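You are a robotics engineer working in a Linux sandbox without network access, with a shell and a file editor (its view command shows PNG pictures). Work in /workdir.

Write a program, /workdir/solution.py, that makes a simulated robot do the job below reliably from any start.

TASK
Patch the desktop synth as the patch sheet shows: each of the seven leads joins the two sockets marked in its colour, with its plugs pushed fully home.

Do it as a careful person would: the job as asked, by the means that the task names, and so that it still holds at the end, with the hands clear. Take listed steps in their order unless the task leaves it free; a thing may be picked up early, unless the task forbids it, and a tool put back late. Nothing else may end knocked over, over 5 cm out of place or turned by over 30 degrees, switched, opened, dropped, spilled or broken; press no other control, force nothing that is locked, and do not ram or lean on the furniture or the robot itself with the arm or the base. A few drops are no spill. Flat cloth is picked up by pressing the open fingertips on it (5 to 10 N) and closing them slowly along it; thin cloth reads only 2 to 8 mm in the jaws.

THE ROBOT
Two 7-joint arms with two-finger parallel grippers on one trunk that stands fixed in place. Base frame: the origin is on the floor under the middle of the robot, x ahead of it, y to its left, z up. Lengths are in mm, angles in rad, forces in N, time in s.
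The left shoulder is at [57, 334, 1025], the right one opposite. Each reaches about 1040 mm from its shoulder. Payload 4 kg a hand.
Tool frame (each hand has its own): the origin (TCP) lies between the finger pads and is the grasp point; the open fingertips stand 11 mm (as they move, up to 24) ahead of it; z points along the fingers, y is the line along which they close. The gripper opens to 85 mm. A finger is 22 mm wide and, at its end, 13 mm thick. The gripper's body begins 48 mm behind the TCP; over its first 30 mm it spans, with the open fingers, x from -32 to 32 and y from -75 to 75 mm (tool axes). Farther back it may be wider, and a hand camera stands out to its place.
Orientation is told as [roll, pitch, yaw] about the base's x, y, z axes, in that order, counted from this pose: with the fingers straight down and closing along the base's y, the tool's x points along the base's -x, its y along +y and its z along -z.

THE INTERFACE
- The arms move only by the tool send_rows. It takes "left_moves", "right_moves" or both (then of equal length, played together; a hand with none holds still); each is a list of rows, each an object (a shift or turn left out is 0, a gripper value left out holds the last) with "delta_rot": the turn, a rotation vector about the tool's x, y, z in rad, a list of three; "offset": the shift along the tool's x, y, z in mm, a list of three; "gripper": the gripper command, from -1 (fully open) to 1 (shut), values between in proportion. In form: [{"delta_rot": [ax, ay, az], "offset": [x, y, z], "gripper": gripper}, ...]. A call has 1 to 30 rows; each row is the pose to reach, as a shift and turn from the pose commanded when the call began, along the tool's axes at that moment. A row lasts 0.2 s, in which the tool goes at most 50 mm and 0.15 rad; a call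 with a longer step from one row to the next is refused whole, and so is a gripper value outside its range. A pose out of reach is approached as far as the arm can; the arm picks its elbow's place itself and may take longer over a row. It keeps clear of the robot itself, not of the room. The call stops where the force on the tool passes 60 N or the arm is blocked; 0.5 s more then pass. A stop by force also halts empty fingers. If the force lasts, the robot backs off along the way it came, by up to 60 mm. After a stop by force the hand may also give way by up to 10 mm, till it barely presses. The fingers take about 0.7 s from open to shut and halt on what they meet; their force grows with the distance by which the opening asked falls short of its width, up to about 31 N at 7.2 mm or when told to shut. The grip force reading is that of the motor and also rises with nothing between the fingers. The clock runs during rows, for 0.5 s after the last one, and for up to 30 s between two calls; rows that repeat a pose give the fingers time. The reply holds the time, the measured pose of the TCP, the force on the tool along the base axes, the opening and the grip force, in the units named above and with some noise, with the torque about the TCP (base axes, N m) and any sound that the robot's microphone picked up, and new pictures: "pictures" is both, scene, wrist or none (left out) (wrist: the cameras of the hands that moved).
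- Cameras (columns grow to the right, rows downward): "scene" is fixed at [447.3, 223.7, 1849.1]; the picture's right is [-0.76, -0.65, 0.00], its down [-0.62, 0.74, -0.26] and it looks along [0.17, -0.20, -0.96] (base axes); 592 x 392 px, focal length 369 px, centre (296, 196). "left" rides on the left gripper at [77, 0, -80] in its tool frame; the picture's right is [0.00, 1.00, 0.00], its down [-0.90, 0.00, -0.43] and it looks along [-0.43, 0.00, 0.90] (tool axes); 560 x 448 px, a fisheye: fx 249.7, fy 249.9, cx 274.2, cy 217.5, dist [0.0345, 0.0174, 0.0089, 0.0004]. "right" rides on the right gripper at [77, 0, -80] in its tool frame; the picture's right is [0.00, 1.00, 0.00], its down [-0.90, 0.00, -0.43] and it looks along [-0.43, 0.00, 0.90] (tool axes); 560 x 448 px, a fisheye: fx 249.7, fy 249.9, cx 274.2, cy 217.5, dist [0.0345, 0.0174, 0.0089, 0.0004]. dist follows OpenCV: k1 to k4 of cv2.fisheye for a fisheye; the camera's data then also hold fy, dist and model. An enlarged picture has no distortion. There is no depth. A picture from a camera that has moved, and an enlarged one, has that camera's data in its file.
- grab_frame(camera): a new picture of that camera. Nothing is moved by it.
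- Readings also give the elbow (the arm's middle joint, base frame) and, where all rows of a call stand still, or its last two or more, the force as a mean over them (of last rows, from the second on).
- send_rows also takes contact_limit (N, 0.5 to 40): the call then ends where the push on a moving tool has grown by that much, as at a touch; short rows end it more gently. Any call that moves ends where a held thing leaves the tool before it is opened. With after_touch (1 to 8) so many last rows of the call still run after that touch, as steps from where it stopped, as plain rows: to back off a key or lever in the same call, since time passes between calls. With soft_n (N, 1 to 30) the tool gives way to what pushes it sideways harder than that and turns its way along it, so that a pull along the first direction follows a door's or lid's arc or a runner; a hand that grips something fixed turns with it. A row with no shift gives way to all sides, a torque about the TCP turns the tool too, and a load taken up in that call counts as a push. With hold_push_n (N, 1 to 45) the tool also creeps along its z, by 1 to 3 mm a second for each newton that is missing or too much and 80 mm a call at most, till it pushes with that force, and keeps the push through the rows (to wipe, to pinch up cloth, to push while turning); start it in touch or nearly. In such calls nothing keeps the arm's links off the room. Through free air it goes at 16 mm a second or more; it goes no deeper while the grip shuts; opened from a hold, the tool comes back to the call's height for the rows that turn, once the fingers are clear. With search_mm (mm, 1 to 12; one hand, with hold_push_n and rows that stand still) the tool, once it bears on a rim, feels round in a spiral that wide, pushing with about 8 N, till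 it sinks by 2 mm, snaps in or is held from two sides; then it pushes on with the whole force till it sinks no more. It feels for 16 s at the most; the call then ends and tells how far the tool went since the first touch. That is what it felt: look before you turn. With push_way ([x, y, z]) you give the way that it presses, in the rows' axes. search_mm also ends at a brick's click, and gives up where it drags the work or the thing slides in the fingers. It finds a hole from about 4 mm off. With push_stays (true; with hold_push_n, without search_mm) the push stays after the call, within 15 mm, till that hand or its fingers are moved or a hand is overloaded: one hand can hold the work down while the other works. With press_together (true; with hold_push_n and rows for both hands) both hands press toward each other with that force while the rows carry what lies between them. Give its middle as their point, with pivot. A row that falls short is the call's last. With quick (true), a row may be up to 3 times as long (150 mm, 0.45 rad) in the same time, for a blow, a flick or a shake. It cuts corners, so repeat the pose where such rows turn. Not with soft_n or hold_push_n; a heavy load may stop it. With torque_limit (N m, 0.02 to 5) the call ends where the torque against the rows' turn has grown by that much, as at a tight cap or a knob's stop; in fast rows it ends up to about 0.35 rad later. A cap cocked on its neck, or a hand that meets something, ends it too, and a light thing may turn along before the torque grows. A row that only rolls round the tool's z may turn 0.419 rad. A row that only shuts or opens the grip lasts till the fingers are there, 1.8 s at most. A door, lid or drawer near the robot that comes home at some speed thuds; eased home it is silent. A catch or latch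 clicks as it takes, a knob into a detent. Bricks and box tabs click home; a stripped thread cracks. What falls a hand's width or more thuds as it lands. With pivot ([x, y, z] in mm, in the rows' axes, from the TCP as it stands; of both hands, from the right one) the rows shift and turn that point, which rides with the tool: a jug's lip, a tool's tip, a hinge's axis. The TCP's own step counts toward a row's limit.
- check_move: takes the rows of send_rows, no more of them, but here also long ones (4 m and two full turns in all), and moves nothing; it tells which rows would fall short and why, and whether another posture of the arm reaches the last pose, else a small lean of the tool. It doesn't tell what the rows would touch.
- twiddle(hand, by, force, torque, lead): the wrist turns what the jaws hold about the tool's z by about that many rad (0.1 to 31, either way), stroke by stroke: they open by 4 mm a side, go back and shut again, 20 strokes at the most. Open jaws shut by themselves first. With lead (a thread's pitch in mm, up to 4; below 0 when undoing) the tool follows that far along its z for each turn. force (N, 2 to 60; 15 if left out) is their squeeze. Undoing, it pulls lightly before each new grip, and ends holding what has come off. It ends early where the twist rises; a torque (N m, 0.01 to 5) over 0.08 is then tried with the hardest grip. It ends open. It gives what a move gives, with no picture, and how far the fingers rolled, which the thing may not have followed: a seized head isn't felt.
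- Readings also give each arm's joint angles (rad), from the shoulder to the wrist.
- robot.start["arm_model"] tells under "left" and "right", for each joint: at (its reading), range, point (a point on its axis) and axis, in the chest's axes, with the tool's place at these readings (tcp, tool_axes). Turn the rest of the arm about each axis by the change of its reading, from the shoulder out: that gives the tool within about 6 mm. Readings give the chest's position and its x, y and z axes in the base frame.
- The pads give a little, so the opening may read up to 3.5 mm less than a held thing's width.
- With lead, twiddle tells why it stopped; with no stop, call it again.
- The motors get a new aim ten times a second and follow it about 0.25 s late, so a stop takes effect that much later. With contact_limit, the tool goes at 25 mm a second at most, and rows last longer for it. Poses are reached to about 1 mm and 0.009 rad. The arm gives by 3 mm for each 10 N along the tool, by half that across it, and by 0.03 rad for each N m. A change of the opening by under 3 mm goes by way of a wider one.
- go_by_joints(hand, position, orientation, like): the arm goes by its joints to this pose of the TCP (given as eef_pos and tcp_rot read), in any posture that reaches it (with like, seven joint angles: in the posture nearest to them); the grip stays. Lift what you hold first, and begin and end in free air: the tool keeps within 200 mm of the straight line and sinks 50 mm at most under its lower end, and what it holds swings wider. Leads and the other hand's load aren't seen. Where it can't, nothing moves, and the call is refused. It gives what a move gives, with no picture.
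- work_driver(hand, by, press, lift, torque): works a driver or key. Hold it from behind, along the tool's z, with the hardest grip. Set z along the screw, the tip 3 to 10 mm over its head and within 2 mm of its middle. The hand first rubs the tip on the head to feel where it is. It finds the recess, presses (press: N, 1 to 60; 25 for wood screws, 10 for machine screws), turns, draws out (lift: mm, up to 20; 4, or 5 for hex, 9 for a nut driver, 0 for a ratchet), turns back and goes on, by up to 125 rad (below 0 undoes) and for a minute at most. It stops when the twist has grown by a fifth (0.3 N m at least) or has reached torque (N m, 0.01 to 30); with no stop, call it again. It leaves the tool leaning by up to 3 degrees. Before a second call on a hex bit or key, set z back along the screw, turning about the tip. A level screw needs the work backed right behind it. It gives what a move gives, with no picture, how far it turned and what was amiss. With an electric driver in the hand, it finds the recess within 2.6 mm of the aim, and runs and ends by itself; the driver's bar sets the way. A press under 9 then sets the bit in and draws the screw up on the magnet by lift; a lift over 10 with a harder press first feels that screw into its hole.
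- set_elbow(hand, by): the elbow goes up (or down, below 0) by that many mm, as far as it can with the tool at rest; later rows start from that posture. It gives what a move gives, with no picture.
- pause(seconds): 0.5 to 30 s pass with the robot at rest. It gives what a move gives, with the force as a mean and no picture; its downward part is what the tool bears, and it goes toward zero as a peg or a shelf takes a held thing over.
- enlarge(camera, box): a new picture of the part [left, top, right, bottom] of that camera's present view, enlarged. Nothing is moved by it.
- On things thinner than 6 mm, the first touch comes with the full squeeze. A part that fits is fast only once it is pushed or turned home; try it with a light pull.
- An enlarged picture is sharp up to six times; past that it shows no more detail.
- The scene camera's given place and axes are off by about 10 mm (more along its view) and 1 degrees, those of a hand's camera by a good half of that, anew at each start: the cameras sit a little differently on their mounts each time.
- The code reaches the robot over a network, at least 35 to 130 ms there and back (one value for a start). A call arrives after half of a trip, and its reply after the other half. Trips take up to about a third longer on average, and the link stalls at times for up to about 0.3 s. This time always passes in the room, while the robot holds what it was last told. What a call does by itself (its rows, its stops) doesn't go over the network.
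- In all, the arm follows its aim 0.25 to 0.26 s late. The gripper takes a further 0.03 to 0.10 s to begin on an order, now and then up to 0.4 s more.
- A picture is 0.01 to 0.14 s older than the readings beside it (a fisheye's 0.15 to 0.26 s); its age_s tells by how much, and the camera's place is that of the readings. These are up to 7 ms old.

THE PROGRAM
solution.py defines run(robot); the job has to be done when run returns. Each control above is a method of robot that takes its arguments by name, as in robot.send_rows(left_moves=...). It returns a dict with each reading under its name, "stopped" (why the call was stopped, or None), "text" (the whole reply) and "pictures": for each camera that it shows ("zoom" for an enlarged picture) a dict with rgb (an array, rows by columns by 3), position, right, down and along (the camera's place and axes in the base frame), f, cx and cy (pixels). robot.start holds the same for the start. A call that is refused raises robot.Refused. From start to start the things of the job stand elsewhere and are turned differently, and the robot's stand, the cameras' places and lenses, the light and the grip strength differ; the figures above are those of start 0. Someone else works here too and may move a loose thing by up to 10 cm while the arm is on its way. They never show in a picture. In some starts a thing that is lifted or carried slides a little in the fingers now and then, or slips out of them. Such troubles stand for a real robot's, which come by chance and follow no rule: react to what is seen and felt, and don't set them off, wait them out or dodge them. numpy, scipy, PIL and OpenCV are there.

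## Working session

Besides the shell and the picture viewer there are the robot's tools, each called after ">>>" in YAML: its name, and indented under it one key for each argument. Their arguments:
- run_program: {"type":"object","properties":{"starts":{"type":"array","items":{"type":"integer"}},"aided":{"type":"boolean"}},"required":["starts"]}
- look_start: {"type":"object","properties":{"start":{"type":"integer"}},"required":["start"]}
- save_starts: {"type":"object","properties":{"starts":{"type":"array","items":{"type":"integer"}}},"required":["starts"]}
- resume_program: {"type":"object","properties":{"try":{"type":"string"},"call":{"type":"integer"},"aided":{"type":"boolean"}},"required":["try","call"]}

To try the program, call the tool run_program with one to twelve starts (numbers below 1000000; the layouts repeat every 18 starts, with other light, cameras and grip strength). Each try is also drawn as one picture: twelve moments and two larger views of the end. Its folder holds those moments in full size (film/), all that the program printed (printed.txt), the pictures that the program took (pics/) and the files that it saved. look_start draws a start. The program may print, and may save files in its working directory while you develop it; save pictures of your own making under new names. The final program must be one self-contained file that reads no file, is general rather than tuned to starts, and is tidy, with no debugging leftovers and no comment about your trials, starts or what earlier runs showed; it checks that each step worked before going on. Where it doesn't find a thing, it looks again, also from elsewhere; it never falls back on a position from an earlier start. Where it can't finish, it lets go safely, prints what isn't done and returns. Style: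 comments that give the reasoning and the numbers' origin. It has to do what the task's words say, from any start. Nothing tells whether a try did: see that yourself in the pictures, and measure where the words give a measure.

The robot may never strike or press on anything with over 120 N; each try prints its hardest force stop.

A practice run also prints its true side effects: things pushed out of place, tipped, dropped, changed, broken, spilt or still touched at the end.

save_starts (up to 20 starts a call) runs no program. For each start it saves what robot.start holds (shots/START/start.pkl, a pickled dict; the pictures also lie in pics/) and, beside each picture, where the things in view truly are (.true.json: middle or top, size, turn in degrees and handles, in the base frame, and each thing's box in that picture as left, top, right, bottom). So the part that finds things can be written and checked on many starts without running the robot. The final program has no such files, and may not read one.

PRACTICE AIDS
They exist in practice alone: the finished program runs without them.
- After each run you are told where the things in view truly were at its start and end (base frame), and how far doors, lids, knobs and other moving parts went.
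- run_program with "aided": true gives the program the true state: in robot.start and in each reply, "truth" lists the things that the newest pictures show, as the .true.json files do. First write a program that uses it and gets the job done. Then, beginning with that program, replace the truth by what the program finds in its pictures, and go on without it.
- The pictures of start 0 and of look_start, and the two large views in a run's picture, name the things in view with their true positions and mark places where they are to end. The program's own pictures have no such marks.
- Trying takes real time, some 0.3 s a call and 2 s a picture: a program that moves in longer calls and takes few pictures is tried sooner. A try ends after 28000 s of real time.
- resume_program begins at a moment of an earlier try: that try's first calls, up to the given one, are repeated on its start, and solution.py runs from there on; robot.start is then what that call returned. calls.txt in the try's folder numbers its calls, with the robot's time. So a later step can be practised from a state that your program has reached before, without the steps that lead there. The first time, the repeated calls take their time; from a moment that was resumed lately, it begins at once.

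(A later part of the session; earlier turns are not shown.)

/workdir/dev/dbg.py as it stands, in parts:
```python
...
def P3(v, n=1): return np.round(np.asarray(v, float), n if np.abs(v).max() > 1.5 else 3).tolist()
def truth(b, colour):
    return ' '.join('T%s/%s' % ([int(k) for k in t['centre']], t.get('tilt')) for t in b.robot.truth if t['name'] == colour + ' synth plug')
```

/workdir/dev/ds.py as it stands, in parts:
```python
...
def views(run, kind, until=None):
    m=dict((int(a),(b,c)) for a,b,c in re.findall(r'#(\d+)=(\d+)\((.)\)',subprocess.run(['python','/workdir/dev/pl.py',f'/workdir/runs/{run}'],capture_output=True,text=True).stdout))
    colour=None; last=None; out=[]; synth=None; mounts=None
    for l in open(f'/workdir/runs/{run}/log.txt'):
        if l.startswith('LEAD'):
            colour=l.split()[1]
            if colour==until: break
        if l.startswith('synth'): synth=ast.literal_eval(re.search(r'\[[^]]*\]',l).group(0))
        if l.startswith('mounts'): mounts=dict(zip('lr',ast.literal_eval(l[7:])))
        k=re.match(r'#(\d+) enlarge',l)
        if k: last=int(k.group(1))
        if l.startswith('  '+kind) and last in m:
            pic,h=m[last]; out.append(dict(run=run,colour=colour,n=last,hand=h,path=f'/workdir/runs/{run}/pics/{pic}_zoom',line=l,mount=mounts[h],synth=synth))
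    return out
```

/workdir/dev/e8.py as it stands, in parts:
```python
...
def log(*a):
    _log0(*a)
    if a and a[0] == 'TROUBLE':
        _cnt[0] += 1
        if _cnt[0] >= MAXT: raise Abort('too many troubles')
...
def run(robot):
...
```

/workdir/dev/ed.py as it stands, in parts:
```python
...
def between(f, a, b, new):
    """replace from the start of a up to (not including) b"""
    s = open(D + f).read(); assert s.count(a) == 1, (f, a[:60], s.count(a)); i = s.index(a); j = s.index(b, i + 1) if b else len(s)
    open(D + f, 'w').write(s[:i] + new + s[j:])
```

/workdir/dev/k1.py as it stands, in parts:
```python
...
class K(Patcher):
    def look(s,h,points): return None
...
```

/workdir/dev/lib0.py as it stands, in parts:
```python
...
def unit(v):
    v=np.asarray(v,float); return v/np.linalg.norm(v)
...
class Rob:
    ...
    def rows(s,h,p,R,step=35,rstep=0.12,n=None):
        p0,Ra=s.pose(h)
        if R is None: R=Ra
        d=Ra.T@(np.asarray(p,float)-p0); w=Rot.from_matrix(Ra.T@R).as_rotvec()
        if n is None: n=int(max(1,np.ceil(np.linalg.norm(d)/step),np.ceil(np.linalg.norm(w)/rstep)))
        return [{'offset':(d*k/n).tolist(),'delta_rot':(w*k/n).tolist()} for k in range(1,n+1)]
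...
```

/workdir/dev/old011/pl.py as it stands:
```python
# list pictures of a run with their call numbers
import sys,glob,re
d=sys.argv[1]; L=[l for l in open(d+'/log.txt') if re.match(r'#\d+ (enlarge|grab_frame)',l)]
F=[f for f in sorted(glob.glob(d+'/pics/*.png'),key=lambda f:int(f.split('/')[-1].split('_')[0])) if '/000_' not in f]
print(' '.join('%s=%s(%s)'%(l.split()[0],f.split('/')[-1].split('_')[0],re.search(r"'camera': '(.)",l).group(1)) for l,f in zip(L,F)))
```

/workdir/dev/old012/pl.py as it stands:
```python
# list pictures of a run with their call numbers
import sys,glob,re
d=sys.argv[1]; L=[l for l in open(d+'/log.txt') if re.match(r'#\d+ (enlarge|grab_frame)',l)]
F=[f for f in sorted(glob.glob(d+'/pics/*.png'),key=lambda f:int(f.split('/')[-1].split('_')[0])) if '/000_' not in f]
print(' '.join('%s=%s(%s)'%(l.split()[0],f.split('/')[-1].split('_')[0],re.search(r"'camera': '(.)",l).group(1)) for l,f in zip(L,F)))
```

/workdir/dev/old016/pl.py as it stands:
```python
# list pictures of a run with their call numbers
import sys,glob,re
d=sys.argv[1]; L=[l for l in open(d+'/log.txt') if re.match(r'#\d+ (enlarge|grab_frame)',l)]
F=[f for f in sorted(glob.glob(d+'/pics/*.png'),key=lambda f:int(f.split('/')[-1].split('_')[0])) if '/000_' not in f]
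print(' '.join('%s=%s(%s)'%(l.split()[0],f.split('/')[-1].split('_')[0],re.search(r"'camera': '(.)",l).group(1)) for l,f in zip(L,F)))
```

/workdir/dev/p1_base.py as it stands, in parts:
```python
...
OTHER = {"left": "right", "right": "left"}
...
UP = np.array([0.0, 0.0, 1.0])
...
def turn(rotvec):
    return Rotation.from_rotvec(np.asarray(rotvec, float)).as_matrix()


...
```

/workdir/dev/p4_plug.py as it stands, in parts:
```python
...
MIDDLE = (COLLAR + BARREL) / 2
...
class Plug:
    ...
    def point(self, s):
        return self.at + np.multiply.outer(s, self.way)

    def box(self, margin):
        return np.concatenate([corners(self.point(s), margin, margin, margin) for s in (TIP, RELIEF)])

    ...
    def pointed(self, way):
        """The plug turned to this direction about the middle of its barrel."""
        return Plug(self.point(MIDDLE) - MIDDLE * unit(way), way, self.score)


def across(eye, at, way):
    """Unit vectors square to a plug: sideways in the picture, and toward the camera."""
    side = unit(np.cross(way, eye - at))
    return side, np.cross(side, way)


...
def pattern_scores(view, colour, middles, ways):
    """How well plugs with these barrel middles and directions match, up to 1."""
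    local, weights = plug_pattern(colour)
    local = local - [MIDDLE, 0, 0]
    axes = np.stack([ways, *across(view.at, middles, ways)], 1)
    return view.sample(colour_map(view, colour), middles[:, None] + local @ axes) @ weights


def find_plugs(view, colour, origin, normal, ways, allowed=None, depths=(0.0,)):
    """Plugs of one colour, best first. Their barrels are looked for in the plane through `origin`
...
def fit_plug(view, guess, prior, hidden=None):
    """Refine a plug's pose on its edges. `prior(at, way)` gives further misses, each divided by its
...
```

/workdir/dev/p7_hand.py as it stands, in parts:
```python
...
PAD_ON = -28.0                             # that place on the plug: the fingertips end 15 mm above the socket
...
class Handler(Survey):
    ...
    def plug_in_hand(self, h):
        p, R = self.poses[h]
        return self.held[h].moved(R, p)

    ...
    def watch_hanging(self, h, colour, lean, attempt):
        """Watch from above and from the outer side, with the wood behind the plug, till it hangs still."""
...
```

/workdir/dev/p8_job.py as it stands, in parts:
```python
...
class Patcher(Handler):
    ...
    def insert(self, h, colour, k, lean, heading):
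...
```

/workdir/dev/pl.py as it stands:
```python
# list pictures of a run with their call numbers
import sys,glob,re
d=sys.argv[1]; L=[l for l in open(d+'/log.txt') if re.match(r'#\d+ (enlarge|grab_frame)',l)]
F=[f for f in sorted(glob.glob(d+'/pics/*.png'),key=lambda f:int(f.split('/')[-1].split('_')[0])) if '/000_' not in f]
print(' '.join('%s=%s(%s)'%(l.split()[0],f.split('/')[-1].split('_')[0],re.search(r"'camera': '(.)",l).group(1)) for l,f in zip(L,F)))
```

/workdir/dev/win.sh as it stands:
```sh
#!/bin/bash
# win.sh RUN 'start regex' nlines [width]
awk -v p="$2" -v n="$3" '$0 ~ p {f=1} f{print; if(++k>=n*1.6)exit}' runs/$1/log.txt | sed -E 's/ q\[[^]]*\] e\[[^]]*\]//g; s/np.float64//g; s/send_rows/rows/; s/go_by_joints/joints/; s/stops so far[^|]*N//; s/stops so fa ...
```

View /workdir/v/a.png

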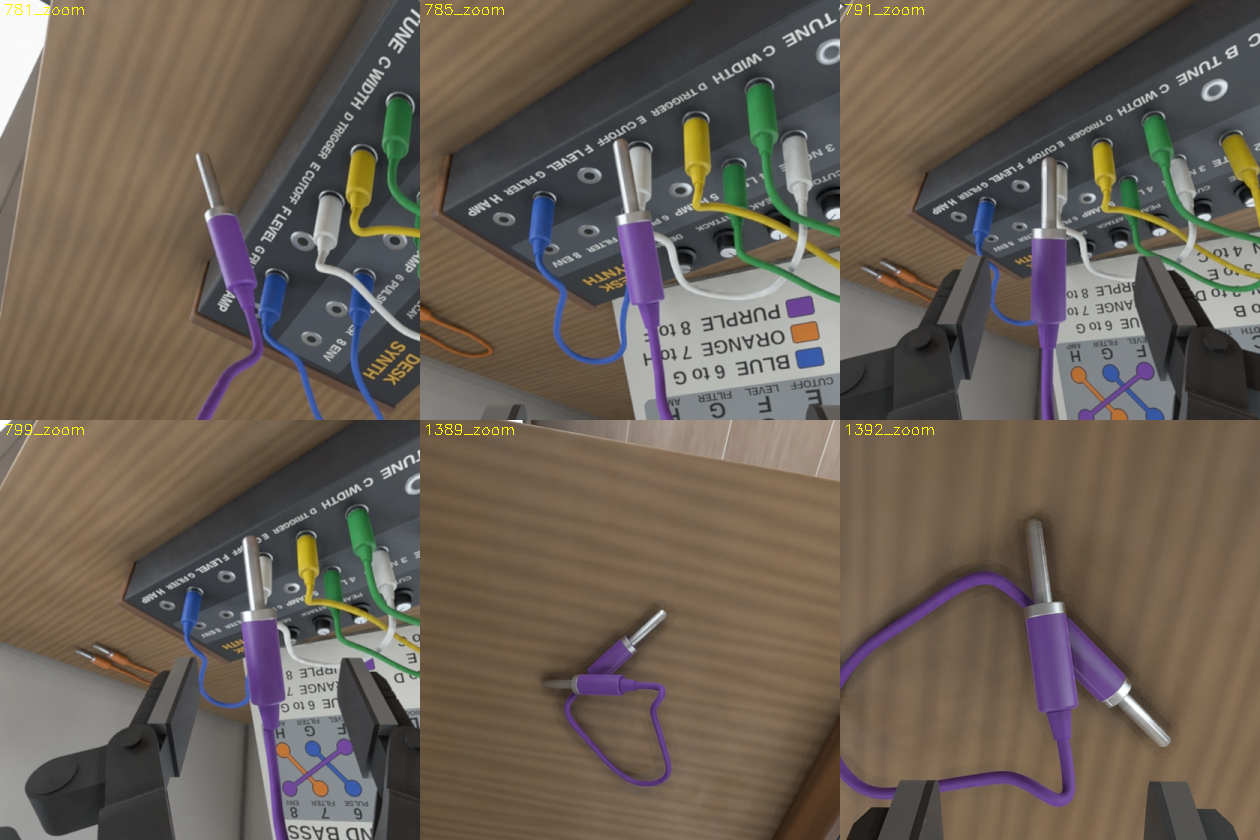

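```bash
cd /workdir; cat dev/t28.py | head -40; cat dev/t29.py | head -30; grep -B32 "^INSPECT" runs/019_start183/log.txt | grep -E "standing|INSPECT|enlarge" | cut -c1-170
```

```text
import re,glob,ast,sys,numpy as np,collections
st=collections.defaultdict(list)
for f in sorted(glob.glob('runs/016_*/log.txt')):
    col=None
    for l in open(f):
        l=l.replace('np.float64','')
        if l.startswith('LEAD'): col=l.split()[1]
        if l.startswith('  hanging') and 'T[' in l:
            body=l[l.index('['):l.index(' T[')]
            fits=ast.literal_eval(body)
            T=[np.array(ast.literal_eval(m)) for m in re.findall(r'T(\[[^]]*\])',l)]
            T=min(T,key=lambda t:t[2])
            for p,w,s,fs in fits:
                c=np.array(p)+20*np.array(w)
                if s==0.55: continue
                st[col=='white',np.linalg.norm(c-T)<15].append((round(s+fs,2),s,fs,round(float(np.linalg.norm(np.array(p)-[605,0,938])))))
for k,v in st.items():
    v=sorted(v)
    print('white' if k[0] else 'other','true' if k[1] else 'false',len(v), v[:14] if k[1] else [x for x in v if x[3]<150][-10:])
import sys,json,cv2,os; sys.path.insert(0,'/workdir'); os.chdir('/tmp')
import solution as S
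from solution import *
from PIL import Image
def load(f):
    d=json.load(open(f[:-4]+'.json')); d['rgb']=np.array(Image.open(f).convert('RGB')); return d
b=Handler.__new__(Handler); b.room=Room(); b.room.synth=np.array([700,2000,795,0.]); b.room.walls[0]=-900
out=[]
for f,c in [('018_start183/pics/059','white'),('018_start183/pics/076','white'),('018_start193/pics/215','green'),('018_start193/pics/056','yellow'),('018_start193/pics/056','green'),('018_start183/pics/056','orange')]:
    v=View(load('/workdir/runs/'+f+'_zoom.png'),Mount()); im=v.rgb.copy()
    for plug in b.plugs_on_desk(v,c):
        cost,op,p=b.landing(v,plug); print(f,c,round(cost,2),op,(p-plug.point(MIDDLE)).round(1))
        side=np.cross(UP,plug.way); p=np.r_[p[:2],745]
        for sg in (1,-1):
            pts=np.array([p+a*plug.way+sg*t*side for a,t in ((-11,op/2),(11,op/2),(11,op/2+13),(-11,op/2+13))])
            cv2.polylines(im,[v.project(pts).astype(np.int32)],True,(255,0,0),1)
    out.append(cv2.resize(im,(500,500)))
cv2.imwrite('/workdir/v/a.png',np.vstack([np.hstack(out[:3]),np.hstack(out[3:])])[...,::-1])
#681 enlarge t= {'camera': 'right', 'box': [74, 0, 455, 296]}
#685 enlarge t= {'camera': 'left', 'box': [139, 90, 378, 287]}
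  standing red 1.0 [-0.286, 0.0, 1.143] [([0.3, -0.4, -1.9], 0.68), ([0.3, -0.4, -1.9], 0.68)] T[681, 44, 803]/0 T[725, 86, 803]/0
  standing yellow 0.97 [0.286, 0.714, 1.214] [([0.277, 0.112, 0.679], 0.86), ([0.267, 0.115, 0.684], 0.86)] T[727, 47, 803]/1 T[685, -36, 803]/0
  standing white 0.54 [-0.545, -0.818, 0.909] [([0.07, 0.024, 0.854], 0.64), ([0.067, 0.024, 0.868], 0.64)] T[729, 6, 803]/0 T[687, -76, 803]/0
  standing green 0.69 [0.1, 0.2, 2.0] [([-0.19, -0.148, -1.062], 0.48), ([-0.183, -0.129, -1.038], 0.44)] T[731, -34, 803]/0 T[683, 4, 803]/0
  standing blue 0.74 [0.333, 0.111, -0.611] [([0.243, 0.43, 1.443], 0.61), ([0.242, 0.432, 1.428], 0.61)] T[690, -155, 803]/0 T[735, -114, 803]/0
  standing orange 1.0 [0.5, 0.0, 2.7] [([0.236, 0.528, 0.071], 1.0), ([0.227, 0.53, 0.104], 1.0)] 
  standing purple 0.8 [0.625, 0.062, 0.719] [([0.6, 0.4, -2.7], 0.72), ([0.526, 0.279, 1.268], 0.66)] 
  standing red 0.89 [-0.1, 0.1, 1.9] [([0.016, -0.005, 1.417], 0.92), ([0.016, -0.004, 1.414], 0.92)] T[681, 44, 803]/0 T[725, 86, 803]/0
  standing green 0.94 [0.0, 0.0, 0.75] [([0.272, -0.061, 0.966], 0.84), ([0.29, -0.086, 0.968], 0.84)] T[731, -34, 803]/0 T[683, 4, 803]/0
  standing yellow 0.74 [-0.579, -0.053, 1.289] [([0.205, 0.254, 1.167], 0.78), ([0.203, 0.255, 1.171], 0.78)] T[727, 47, 803]/1 T[685, -36, 803]/0
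  standing white 0.86 [1.0, 0.8, -1.8] [([0.339, 0.289, 0.918], 1.0), ([0.2, 0.3, -1.9], 0.79)] T[729, 6, 803]/0 T[687, -76, 803]/0
  standing purple 0.93 [0.3, -0.4, -1.6] [([0.3, 0.3, -2.5], 0.82), ([0.4, 0.3, -2.5], 0.75)] 
  standing blue 0.85 [0.8, -0.2, -1.8] [([0.5, 0.3, -1.5], 0.6), ([0.514, 0.292, -1.486], 0.6)] T[690, -155, 803]/0 T[735, -114, 803]/0
  standing orange 0.6 [0.8, 0.8, -3.9] [([0.5, 0.1, -2.8], 0.66), ([0.5, 0.2, -4.3], 0.67)] 
#688 enlarge t= {'camera': 'right', 'box': [181, 115, 453, 255]}
  standing green 0.68 [-0.857, 1.0, 1.286] [([0.241, -0.023, 1.107], 0.66), ([0.182, -0.165, -1.306], 0.58)] T[731, -34, 803]/0 T[683, 4, 803]/0
INSPECT doubts set() proud [] gone [3] {'snap': 14, 'pop': 0}
```

```bash
cd /workdir; cat > dev/t30.py <<'E'
import re,glob,ast,numpy as np
H=[]
for f in sorted(glob.glob('runs/01[6-9]_*/log.txt')):
    L=[l.replace('np.float64','') for l in open(f)]
    for i,l in enumerate(L):
        if l.startswith('INSPECT'):
            j=i-1; rows=[]
            while j>0 and 'synth check' not in L[j]:
                if L[j].startswith('  standing'):
                    m=re.match(r'  standing (\w+) ([-\d.]+) (\[[^]]*\]) (\[\(.*\)\])',L[j]); fits=ast.literal_eval(m.group(4))
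                    fit=fits[int(fits[1][1]>fits[0][1]+0.08)]
                    if fit[1]>0.5 and float(m.group(2))>0.25: rows.append((m.group(1),fit[0][2],fit[1]))
                j-=1
            hs=np.array([r[1] for r in rows]); H+=list(hs)
            print(f[5:17],len(hs),'med %.1f'%np.median(hs),'high',[r for r in rows if r[1]>1.9], 'snags',sum(x.startswith('SNAG') for x in L[:i]))
print(np.percentile(H,[5,25,50,75,90,95,99]))
E
python dev/t30.py
```

```text
016_start128 14 med 0.6 high [] snags 0
016_start131 15 med -0.1 high [('red', 2.3, 0.92), ('green', 14.6, 0.64)] snags 0
016_start142 14 med -0.3 high [] snags 0
016_start183 12 med 0.3 high [] snags 0
016_start186 14 med 0.4 high [] snags 0
016_start190 14 med -0.9 high [] snags 4
016_start191 15 med -0.5 high [('blue', 5.0, 0.76), ('white', 2.1, 0.79)] snags 0
016_start194 14 med -0.4 high [] snags 0
019_start180 15 med -0.6 high [('yellow', 2.9, 0.93), ('yellow', 3.8, 0.93)] snags 72
019_start180 13 med -0.7 high [('yellow', 2.2, 0.68), ('yellow', 2.5, 0.93)] snags 73
019_start181 12 med -0.1 high [] snags 7
019_start183 14 med 0.8 high [] snags 0
019_start187 14 med 0.1 high [('green', 3.4, 0.67), ('green', 4.8, 0.64)] snags 0
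019_start187 14 med 0.1 high [] snags 0
019_start189 12 med -1.0 high [] snags 4
019_start192 14 med -1.2 high [] snags 2
019_start195 14 med -1.4 high [] snags 0
019_start197 15 med -0.3 high [('orange', 3.5, 0.67)] snags 4
[-3.1   -1.6   -0.437  0.431  1.11   1.86   4.32 ]
```

```bash
cd /workdir; grep -E "^(LEAD|INJECT|TROUBLE|LOST)" runs/019_start181/log.txt | cut -c1-140; dev/win.sh 019_start181 'TROUBLE yellow two pictures' 26 230
```

```text
LEAD yellow {'left': 1, 'right': 11} t 89.8
INJECT over_wait right
TROUBLE yellow the right hand fell short of [594. -21. 969.] t 249.6
TROUBLE yellow stopped in row 2 (left hand): the arm was blocked; the commanded pose is now the measured one t 252.7
TROUBLE yellow the yellow plug did not go into its socket t 336.5
TROUBLE yellow the dangling yellow plug does not keep still t 384.3
TROUBLE yellow the dangling yellow plug moves away from the left hand t 509.6
LEAD purple {'left': 13, 'right': 7} t 826.3
LEAD white {'left': 2, 'right': 12} t 986.7
LEAD red {'left': 0, 'right': 9} t 1144.3
INJECT lift left
LOST left
LEAD green {'left': 10, 'right': 3} t 1367.5
LEAD orange {'left': 6, 'right': 15} t 1509.0
LEAD blue {'left': 5, 'right': 14} t 1684.3
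LEAD yellow {'left': 1, 'right': 11} t 1891.0
TROUBLE yellow two pictures of the dangling yellow plug disagree t 1939.3
TROUBLE yellow the dangling yellow plug does not keep still t 2023.7
TROUBLE yellow two pictures of the dangling yellow plug disagree t 2049.1
TROUBLE yellow two pictures of the dangling yellow plug disagree t 2072.7
TROUBLE yellow the dangling yellow plug does not keep still t 2095.6
TROUBLE yellow the dangling yellow plug does not keep still t 2117.7
TROUBLE yellow two pictures of the dangling yellow plug disagree t 2178.8
TROUBLE yellow two pictures of the dangling yellow plug disagree t 2197.6
TROUBLE yellow two pictures of the dangling yellow plug disagree t 2265.0
TROUBLE yellow two pictures of the dangling yellow plug disagree t 1939
#1039 rows  | l [468, 67, 1108] F[-0.2, 0.4, -0.7] w85 
#1040 joints  | l [676, 119, 1201] F[0.1, 0.1, 0.0] w85 
  hanging left [([549, -42, 946], [0.227, -0.515, -0.827], 0.63, 0.56)] T[555, -42, 945]/34 T[586, -85, 1138]/64
  hanging left [([546, -43, 954], [0.448, -0.163, -0.879], 0.71, 0.36)..] T[555, -42, 945]/34 T[586, -85, 1138]/64
  hanging left [([549, -42, 946], [0.226, -0.516, -0.826], 0.63, 0.69)] T[555, -42, 945]/34 T[586, -85, 1138]/64
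  hanging left [([546, -35, 957], [0.495, -0.324, -0.806], 0.73, 0.57)..] T[555, -42, 945]/34 T[586, -85, 1138]/64
#1049 rows  | l [514, 47, 1053] F[0.6, -0.2, -0.8] w56 
  hanging left [([551, -28, 971], [0.15, -0.551, -0.821], 0.77, 0.53)..] T[555, -42, 945]/34 T[586, -85, 1138]/64
  hanging left [([550, -30, 960], [0.188, -0.532, -0.826], 0.77, 0.91)..] T[555, -42, 945]/34 T[586, -85, 1138]/64
  hanging left [([549, -23, 975], [0.149, -0.561, -0.814], 0.77, 0.51)..] T[555, -42, 945]/34 T[586, -85, 1138]/64
  stereo 0.3
#1055 rows  | l [545, -19, 969] F[0.5, 0.1, 0.5] w56 
  hanging left [([553, -37, 960], [0.191, -0.521, -0.832], 1.0, 0.84)..] T[555, -42, 945]/34 T[586, -85, 1138]/64
  hanging left [([552, -38, 960], [0.189, -0.521, -0.832], 1.0, 0.89)..] T[555, -42, 945]/34 T[586, -85, 1138]/64
  moved [5.6, -0.9, -0.1] bow 12
#1059 rows  | l [546, -18, 969] F[-0.1, 0.0, -0.7] w14 
   swivel left 57 52
#1060 rows  | l [584, 72, 1139] F[0.1, 0.7, -1.7] w14 | r [591, -21, 971] F[-0.2, 0.6, -0.1] w13 
#1061 rows  | r [591, -21, 971] F[0.2, -0.1, 0.1] w85 
#1062 rows  | r [574, -50, 1021] F[-0.2, 0.0, 0.9] w85 
#1063 joints  | r [675, -119, 1201] F[-0.5, 0.7, -0.8] w85 
  hanging right [([601, -10, 988], [-0.055, -0.15, -0.987], 0.81, 0.33)..] T[583, 79, 1105]/20 T[598, 33, 915]/42
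```

```bash
cd /workdir; python - <<'E'
import re,pickle,subprocess
m=dict((int(a),b) for a,b in re.findall(r'#(\d+)=(\d+)',subprocess.run('python dev/pl.py runs/019_start181',shell=True,capture_output=True,text=True).stdout))
last=None
for l in open('runs/019_start181/log.txt'):
    l=l.replace('np.float64','')
    g=re.match(r'#(\d+) (\w+)',l)
    if g:
        n=int(g.group(1))
        if g.group(2)=='enlarge': last=n
        if n>1020 and g.group(2)=='go_by_joints': print('joints',l[l.index('|'):][:28])
    elif last and last>1020 and (l.startswith('  hanging') or l.startswith('TROUBLE') or 'stereo' in l):
        print(m.get(last), re.sub(r'([0-9][0-9])\.[0-9]',r'\1',re.sub(r'\), \(\[.*\)\] T',')..] T',l)).strip()[:150])
E
```

```text
joints | l [675.8, 118.6, 1111.5] F
1095 hanging left [([548, -44, 951], [0.329, -0.371, -0.868], 0.76, 0.72)] T[555, -42, 945]/34 T[586, -85, 1138]/64
1097 hanging left [([546, -40, 957], [0.508, -0.118, -0.853], 0.82, 0.6)..] T[555, -42, 945]/34 T[586, -85, 1138]/64
1099 hanging left [([536, -10, 976], [0.19, -0.546, -0.816], 0.97, 0.68)..] T[555, -42, 945]/34 T[586, -85, 1138]/64
1101 hanging left [([537, -10, 976], [0.184, -0.543, -0.82], 0.9, 0.62)..] T[555, -42, 945]/34 T[586, -85, 1138]/64
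1101 stereo 25
1101 TROUBLE yellow two pictures of the dangling yellow plug disagree t 1939
joints | l [676.3, 119.0, 1201.6] F
1108 hanging left [([549, -42, 946], [0.227, -0.515, -0.827], 0.63, 0.56)] T[555, -42, 945]/34 T[586, -85, 1138]/64
1110 hanging left [([546, -43, 954], [0.448, -0.163, -0.879], 0.71, 0.36)..] T[555, -42, 945]/34 T[586, -85, 1138]/64
1112 hanging left [([549, -42, 946], [0.226, -0.516, -0.826], 0.63, 0.69)] T[555, -42, 945]/34 T[586, -85, 1138]/64
1114 hanging left [([546, -35, 957], [0.495, -0.324, -0.806], 0.73, 0.57)..] T[555, -42, 945]/34 T[586, -85, 1138]/64
1116 hanging left [([551, -28, 971], [0.15, -0.551, -0.821], 0.77, 0.53)..] T[555, -42, 945]/34 T[586, -85, 1138]/64
1118 hanging left [([550, -30, 960], [0.188, -0.532, -0.826], 0.77, 0.91)..] T[555, -42, 945]/34 T[586, -85, 1138]/64
1120 hanging left [([549, -23, 975], [0.149, -0.561, -0.814], 0.77, 0.51)..] T[555, -42, 945]/34 T[586, -85, 1138]/64
1120 stereo 0.3
1122 hanging left [([553, -37, 960], [0.191, -0.521, -0.832], 1.0, 0.84)..] T[555, -42, 945]/34 T[586, -85, 1138]/64
1124 hanging left [([552, -38, 960], [0.189, -0.521, -0.832], 1.0, 0.89)..] T[555, -42, 945]/34 T[586, -85, 1138]/64
joints | r [675.7, -119.2, 1201.8] 
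1131 hanging right [([601, -10, 988], [-0.055, -0.15, -0.987], 0.81, 0.33)..] T[583, 79, 1105]/20 T[598, 33, 915]/42
joints | r [649.7, -136.8, 1127.0] 
1134 hanging right [([610, 70, 899], [-0.127, -0.113, -0.985], 0.68, 0.4)..] T[583, 79, 1105]/20 T[598, 28, 915]/40
joints | r [674.4, -137.1, 1226.6] 
1138 hanging right [([604, -30, 1012], [0.046, 0.077, -0.996], 0.85, 0.23)..] T[583, 79, 1105]/20 T[601, 27, 915]/40
1140 hanging right [([589, 62, 1131], [-0.135, -0.003, -0.991], 0.74, 0.39)..] T[583, 79, 1105]/20 T[601, 29, 915]/40
1142 hanging right [([604, -18, 1001], [0.053, -0.02, -0.998], 0.84, 0.3)..] T[583, 79, 1105]/20 T[601, 29, 915]/40
joints | r [650.5, -119.2, 1056.7] 
1145 hanging right [([606, 3.5, 951], [-0.259, -0.03, -0.965], 0.77, 0.46)..] T[583, 79, 1105]/20 T[601, 29, 915]/40
1147 hanging right [([609, 26, 934], [-0.397, -0.027, -0.917], 0.84, 0.35)..] T[583, 79, 1105]/20 T[601, 29, 915]/40
1149 hanging right [([609, 26, 932], [-0.382, 0.122, -0.916], 0.86, 0.32)..] T[583, 79, 1105]/20 T[601, 29, 915]/40
1151 hanging right [([606, 21, 926], [-0.196, 0.611, -0.767], 0.86, 0.79)..] T[583, 79, 1105]/20 T[601, 29, 915]/40
1153 hanging right [([610, 27, 931], [-0.423, 0.131, -0.897], 0.86, 0.49)..] T[583, 79, 1105]/20 T[601, 29, 915]/40
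1155 hanging right [([606, 20, 926], [-0.196, 0.611, -0.767], 0.85, 0.85)..] T[583, 79, 1105]/20 T[601, 29, 915]/40
1155 TROUBLE yellow the dangling yellow plug does not keep still t 2023
joints | r [649.6, -137.8, 1127.3] 
1159 hanging right [([604, -21, 981], [-0.106, -0.046, -0.993], 0.69, 0.42)..] T[583, 79, 1105]/20 T[601, 29, 915]/40
joints | r [674.8, -137.3, 1226.9] 
1162 hanging right [([604, -28, 1014], [0.05, 0.03, -0.998], 0.85, 0.37)..] T[583, 79, 1105]/20 T[601, 29, 915]/40
1164 hanging right [([589, 62, 1131], [-0.128, 0.007, -0.992], 0.81, 0.38)..] T[583, 79, 1105]/20 T[601, 29, 915]/40
joints | r [674.5, -137.5, 1227.4] 
1167 hanging right [([676, 132, 1079], [-0.124, 0.013, -0.992], 0.55, 0.41)] T[583, 79, 1105]/20 T[601, 28, 915]/40
1169 hanging right [([602, 75, 1124], [-0.129, 0.027, -0.991], 0.55, 0.34)] T[583, 79, 1105]/20 T[601, 28, 915]/40
1169 stereo inf
1169 TROUBLE yellow two pictures of the dangling yellow plug disagree t 2049
joints | r [674.8, -137.3, 1226.4] 
1176 hanging right [([605, -32, 1017], [0.05, 0.056, -0.997], 0.85, 0.35)..] T[583, 79, 1105]/20 T[601, 28, 915]/40
1178 hanging right [([589, 63, 1130], [-0.128, -0.022, -0.992], 0.75, 0.48)..] T[583, 79, 1105]/20 T[601, 28, 915]/40
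1180 hanging right [([589, 63, 1130], [-0.128, -0.026, -0.991], 0.75, 0.42)..] T[583, 79, 1105]/20 T[601, 28, 915]/40
1182 hanging right [([664, 62, 1029], [-0.052, -0.815, -0.577], 0.43, 0.38)..] T[583, 79, 1105]/20 T[601, 28, 915]/40
1184 hanging right [([730, 114, 953], [-0.089, -0.565, -0.82], 0.43, 0.28)..] T[583, 79, 1105]/20 T[601, 28, 915]/40
1184 stereo inf
1184 TROUBLE yellow two pictures of the dangling yellow plug disagree t 2072
joints | r [650.4, -119.0, 1056.8] 
1191 hanging right [([607, 7.4, 947], [-0.272, -0.014, -0.962], 0.77, 0.48)..] T[583, 79, 1105]/20 T[601, 28, 915]/40
1193 hanging right [([608, 21, 937], [-0.332, -0.021, -0.943], 0.84, 0.43)..] T[583, 79, 1105]/20 T[601, 28, 915]/40
1195 hanging right [([611, 25, 929], [-0.444, 0.209, -0.871], 0.84, 0.52)..] T[583, 79, 1105]/20 T[601, 28, 915]/40
1197 hanging right [([611, 28, 929], [-0.446, 0.111, -0.888], 0.82, 0.44)..] T[583, 79, 1105]/20 T[601, 28, 915]/40
1199 hanging right [([609, 22, 936], [-0.35, -0.016, -0.937], 0.84, 0.49)] T[583, 79, 1105]/20 T[601, 28, 915]/40
1201 hanging right [([609, 23, 928], [-0.342, 0.421, -0.84], 0.82, 0.68)..] T[583, 79, 1105]/20 T[601, 28, 915]/40
1201 TROUBLE yellow the dangling yellow plug does not keep still t 2095
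joints | r [649.9, -136.9, 1196.7] 
1206 hanging right [([598, -58, 1045], [0.081, -0.053, -0.995], 0.77, 0.42)..] T[583, 79, 1105]/20 T[601, 28, 915]/40
1208 hanging right [([600, -32, 1008], [-0.015, 0.154, -0.988], 0.64, 0.4)] T[583, 79, 1105]/20 T[601, 28, 915]/40
1210 hanging right [([598, -55, 1043], [0.081, -0.165, -0.983], 0.76, 0.44)..] T[583, 79, 1105]/20 T[601, 28, 915]/40
1212 hanging right [([597, -62, 1051], [0.074, -0.076, -0.994], 0.64, 0.33)] T[583, 79, 1105]/20 T[601, 28, 915]/40
1214 hanging right [([598, -57, 1044], [0.079, -0.109, -0.991], 0.76, 0.42)..] T[583, 79, 1105]/20 T[601, 28, 915]/40
1216 hanging right [([597, -65, 1053], [0.078, -0.036, -0.996], 0.66, 0.34)] T[583, 79, 1105]/20 T[601, 28, 915]/40
1216 TROUBLE yellow the dangling yellow plug does not keep still t 2117
joints | r [675.5, -119.0, 1112.0] 
1220 hanging right [([607, -15, 977], [-0.056, -0.031, -0.998], 0.78, 0.46)..] T[583, 79, 1105]/20 T[601, 28, 915]/40
1222 hanging right [([606, -15, 978], [-0.038, -0.111, -0.993], 0.77, 0.54)..] T[583, 79, 1105]/20 T[601, 28, 915]/40
1224 hanging right [([605, 15, 929], [-0.026, 0.659, -0.751], 0.69, 0.73)..] T[583, 79, 1105]/20 T[601, 28, 915]/40
1226 hanging right [([605, 15, 929], [-0.026, 0.659, -0.752], 0.64, 0.75)..] T[583, 79, 1105]/20 T[601, 28, 915]/40
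1226 stereo -0.9
1228 hanging right [([604, 19, 927], [-0.021, 0.732, -0.681], 1.0, 0.84)..] T[583, 79, 1105]/20 T[601, 28, 915]/40
1230 hanging right [([603, 15, 928], [-0.03, 0.727, -0.686], 1.0, 0.74)..] T[583, 79, 1105]/20 T[601, 28, 915]/40
joints | r [675.8, -119.3, 1111.2] 
1237 hanging right [([611, -33, 1000], [0.161, 0.035, -0.986], 0.75, 0.38)..] T[584, 81, 1111]/21 T[600, 41, 918]/42
joints | r [675.8, -118.8, 1201.6] 
1240 hanging right [([587, 76, 1130], [-0.069, 0.016, -0.997], 0.72, 0.7)..] T[584, 81, 1111]/21 T[605, 33, 919]/40
joints | r [649.2, -136.8, 1126.9] 
1243 hanging right [([611, 42, 924], [-0.571, 0.021, -0.821], 0.7, 0.4)..] T[584, 81, 1111]/21 T[602, 35, 919]/40
joints | r [674.4, -136.8, 1227.0] 
1246 hanging right [([605, -16, 1002], [0.053, -0.022, -0.998], 0.85, 0.38)..] T[584, 81, 1111]/21 T[602, 31, 919]/39
1248 hanging right [([589, 64, 1136], [-0.122, -0.02, -0.992], 0.78, 0.5)..] T[584, 81, 1111]/21 T[602, 31, 919]/39
1250 hanging right [([611, 92, 1120], [-0.119, -0.094, -0.988], 0.55, 0.49)] T[584, 81, 1111]/21 T[602, 31, 919]/39
1252 hanging right [([613, 93, 1119], [-0.118, -0.087, -0.989], 0.55, 0.54)] T[584, 81, 1111]/21 T[602, 31, 919]/39
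1252 stereo inf
1252 TROUBLE yellow two pictures of the dangling yellow plug disagree t 2178
joints | r [676.2, -118.6, 1201.5] 
1259 hanging right [([605, -21, 1009], [0.053, 0.057, -0.997], 0.85, 0.32)..] T[584, 81, 1111]/21 T[602, 31, 919]/39
1261 hanging right [([605, -15, 1004], [0.075, -0.094, -0.993], 0.84, 0.32)..] T[584, 81, 1111]/21 T[602, 31, 919]/39
1263 hanging right [([605, 15, 937], [-0.009, 0.67, -0.743], 0.71, 0.74)..] T[584, 81, 1111]/21 T[602, 31, 919]/39
1265 hanging right [([605, 15, 937], [-0.01, 0.67, -0.742], 0.66, 0.7)..] T[584, 81, 1111]/21 T[602, 31, 919]/39
1265 stereo inf
1265 TROUBLE yellow two pictures of the dangling yellow plug disagree t 2197
joints | r [649.8, -136.8, 1126.5] 
1272 hanging right [([601, -31, 998], [-0.059, -0.06, -0.996], 0.7, 0.39)..] T[584, 81, 1111]/21 T[602, 31, 919]/39
joints | r [674.7, -137.5, 1227.0] 
1275 hanging right [([605, -29, 1018], [0.053, 0.06, -0.997], 0.85, 0.39)..] T[584, 81, 1111]/21 T[602, 31, 919]/39
1277 hanging right [([605, -20, 1008], [0.055, 0.022, -0.998], 0.78, 0.34)..] T[584, 81, 1111]/21 T[602, 30, 919]/39
1280 hanging right [([605, -29, 1018], [0.049, 0.057, -0.997], 0.85, 0.29)..] T[584, 81, 1111]/21 T[602, 30, 919]/39
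joints | r [650.5, -119.3, 1056.7] 
1283 hanging right [([612, 52, 920], [-0.397, 0.06, -0.916], 0.82, 0.53)..] T[584, 81, 1111]/21 T[602, 31, 919]/39
1285 hanging right [([607, 24, 930], [-0.189, 0.595, -0.781], 0.92, 0.81)..] T[584, 81, 1111]/21 T[602, 30, 919]/39
1287 hanging right [([607, 23, 930], [-0.19, 0.596, -0.78], 0.89, 0.84)..] T[584, 81, 1111]/21 T[602, 31, 919]/39
1289 hanging right [([607, 20, 931], [-0.178, 0.603, -0.777], 0.83, 0.98)..] T[584, 81, 1111]/21 T[602, 31, 919]/39
1289 stereo -1.1
joints | r [537.5, -31.5, 1025.6] F
1292 hanging right [([608, 21, 933], [-0.196, 0.6, -0.776], 0.83, 0.88)..] T[584, 82, 1111]/21 T[603, 31, 919]/39
joints | l [650.6, 136.8, 1126.6] F
1299 hanging left [([565, 25, 1016], [-0.06, -0.055, -0.997], 0.6, 0.37)] T[562, -43, 943]/42 T[584, -83, 1111]/23
joints | l [675.2, 136.1, 1226.6] F
1302 hanging left [([586, -91, 1122], [-0.045, 0.082, -0.996], 0.8, 0.44)..] T[562, -43, 943]/42 T[584, -83, 1111]/23
1304 hanging left [([582, -114, 1114], [-0.039, 0.05, -0.998], 0.94, 0.68)..] T[562, -43, 943]/42 T[584, -83, 1111]/23
joints | l [674.9, 135.6, 1225.7] F
1307 hanging left [([611, -56, 1095], [-0.024, 0.221, -0.975], 0.42, 0.53)..] T[562, -43, 943]/42 T[584, -83, 1111]/23
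1309 hanging left [([602, -55, 1124], [-0.026, 0.203, -0.979], 0.42, 0.45)..] T[562, -43, 943]/42 T[584, -83, 1111]/23
1309 stereo inf
1309 TROUBLE yellow two pictures of the dangling yellow plug disagree t 2265
```

```bash
cd /workdir; cp -r dev dev_old019 2>/dev/null; mkdir -p dev/old019 && cp dev/p*.py dev/old019/ && rm -rf dev_old019; cat dev/ed.py; python - <<'E'
import sys; sys.path.insert(0,'/workdir/dev')
from ed import *
between('p7_hand.py','    def see_hanging(','    def watch_hanging(','''    def fit_hanging(self, view, plug, plane):
        """One picture hardly tells the lean toward the camera, so the `plane` in which a picture
        from the side showed the plug is used too."""
        fit = fit_plug(view, plug, lambda at, way: (way - plug.way)[:2] / 0.2)
        if plane is None:
            return fit
        start = unit(np.cross(plane, across(view.at, fit.at, fit.way)[0]))
        start *= -np.sign(start[2])
        return fit_plug(view, fit.pointed(start), lambda at, way: np.r_[(way - start)[:2] / 0.1, way @ plane / 0.008])

    def see_hanging(self, h, colour, guess, margin, plane=None):
        """The dangling plug and the line of sight to it. A kink in its cable may tilt it by 45 degrees."""
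        view = self.look(h, guess.box(margin))
        origin, held = guess.point(MIDDLE), self.plug_in_hand(OTHER[h]).point(MIDDLE)
        normal = unit((origin - view.at) * [1, 1, 0])

        def allowed(places, reach=2.2 * margin + 20):
            return ((np.linalg.norm(places - origin, axis=-1) < reach)
                    & (np.linalg.norm(np.cross(unit(places - view.at), held - view.at), axis=-1) > 25))

        fits, ranks = [], []
        for tilt in (0, 30, -30):
            down = turn(np.radians(tilt) * np.cross(normal, UP)) @ -UP
            ways = [turn(angle * normal) @ down for angle in np.radians(np.arange(-36, 37, 12))]
            found = find_plugs(view, colour, origin, normal, ways, allowed, np.linspace(-1, 1, 7) * 1.3 * margin)[:3]
            if guess.score and not tilt:   # where the colour is drowned by the background, the edges still show
                found.append(Plug(guess.at, guess.way, 0.55))
            for plug in found:
                fit = self.fit_hanging(view, plug, plane)
                log('   cand', tilt, P3(fit.point(PAD_ON)), P3(fit.way), round(float(plug.score), 2), round(float(fit.score), 2))
                if plug.score + fit.score > 1.15 and allowed(fit.point(MIDDLE), 1.5 * margin + 25):
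                    match = pattern_scores(view, colour, fit.point([MIDDLE]), fit.way[None])[0]
                    fits.append(fit)
                    ranks.append(fit.score + 0.5 * match - abs(tilt) / 400)
            if max(ranks, default=0) > 1.1:
                break
        if not fits:
            return None, None
        fit = fits[np.argmax(ranks)]
        log('  hanging', h, P3(fit.point(PAD_ON)), P3(fit.way), round(float(fit.score), 2), round(float(max(ranks)), 2), truth(self, colour))
        return fit, unit(fit.point(PAD_ON) - view.at)

''')
E
sed -n '/def fit_hanging/,+3p;/def watch_hanging/,+2p' dev/p7_hand.py; grep -m1 mounts runs/019_start181/log.txt; grep -m1 '^synth' runs/019_start181/log.txt
```

```text
D = '/workdir/dev/'
def sub(f, a, b):
    s = open(D + f).read(); assert s.count(a) == 1, (f, a[:60], s.count(a)); open(D + f, 'w').write(s.replace(a, b))
def between(f, a, b, new):
    """replace from the start of a up to (not including) b"""
    s = open(D + f).read(); assert s.count(a) == 1, (f, a[:60], s.count(a)); i = s.index(a); j = s.index(b, i + 1) if b else len(s)
    open(D + f, 'w').write(s[:i] + new + s[j:])
    def fit_hanging(self, view, plug, plane):
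        """One picture hardly tells the lean toward the camera, so the `plane` in which a picture
        from the side showed the plug is used too."""
        fit = fit_plug(view, plug, lambda at, way: (way - plug.way)[:2] / 0.2)
    def watch_hanging(self, h, colour, lean, attempt):
        """Watch from above and from the outer side, with the wood behind the plug, till it hangs still."""
        higher, back, aside, above, margin = LOOKOUTS[attempt % len(LOOKOUTS)]
mounts [([1.6, -1.52, 4.09, -0.55, 0.09, -0.94], [-0.028, -0.027]), ([5.13, 0.24, 9.47, 0.08, -0.98, -0.74], [0.025, 0.048])]
synth [705.395, -149.338, 793.85, -0.039] 0.38 wall -668.3377896716423 {'red': [0, 9], 'yellow': [1, 11], 'white': [2, 12], 'green': [3, 10], 'blue': [5, 14], 'orange': [6, 15], 'purple': [7, 13]}
```

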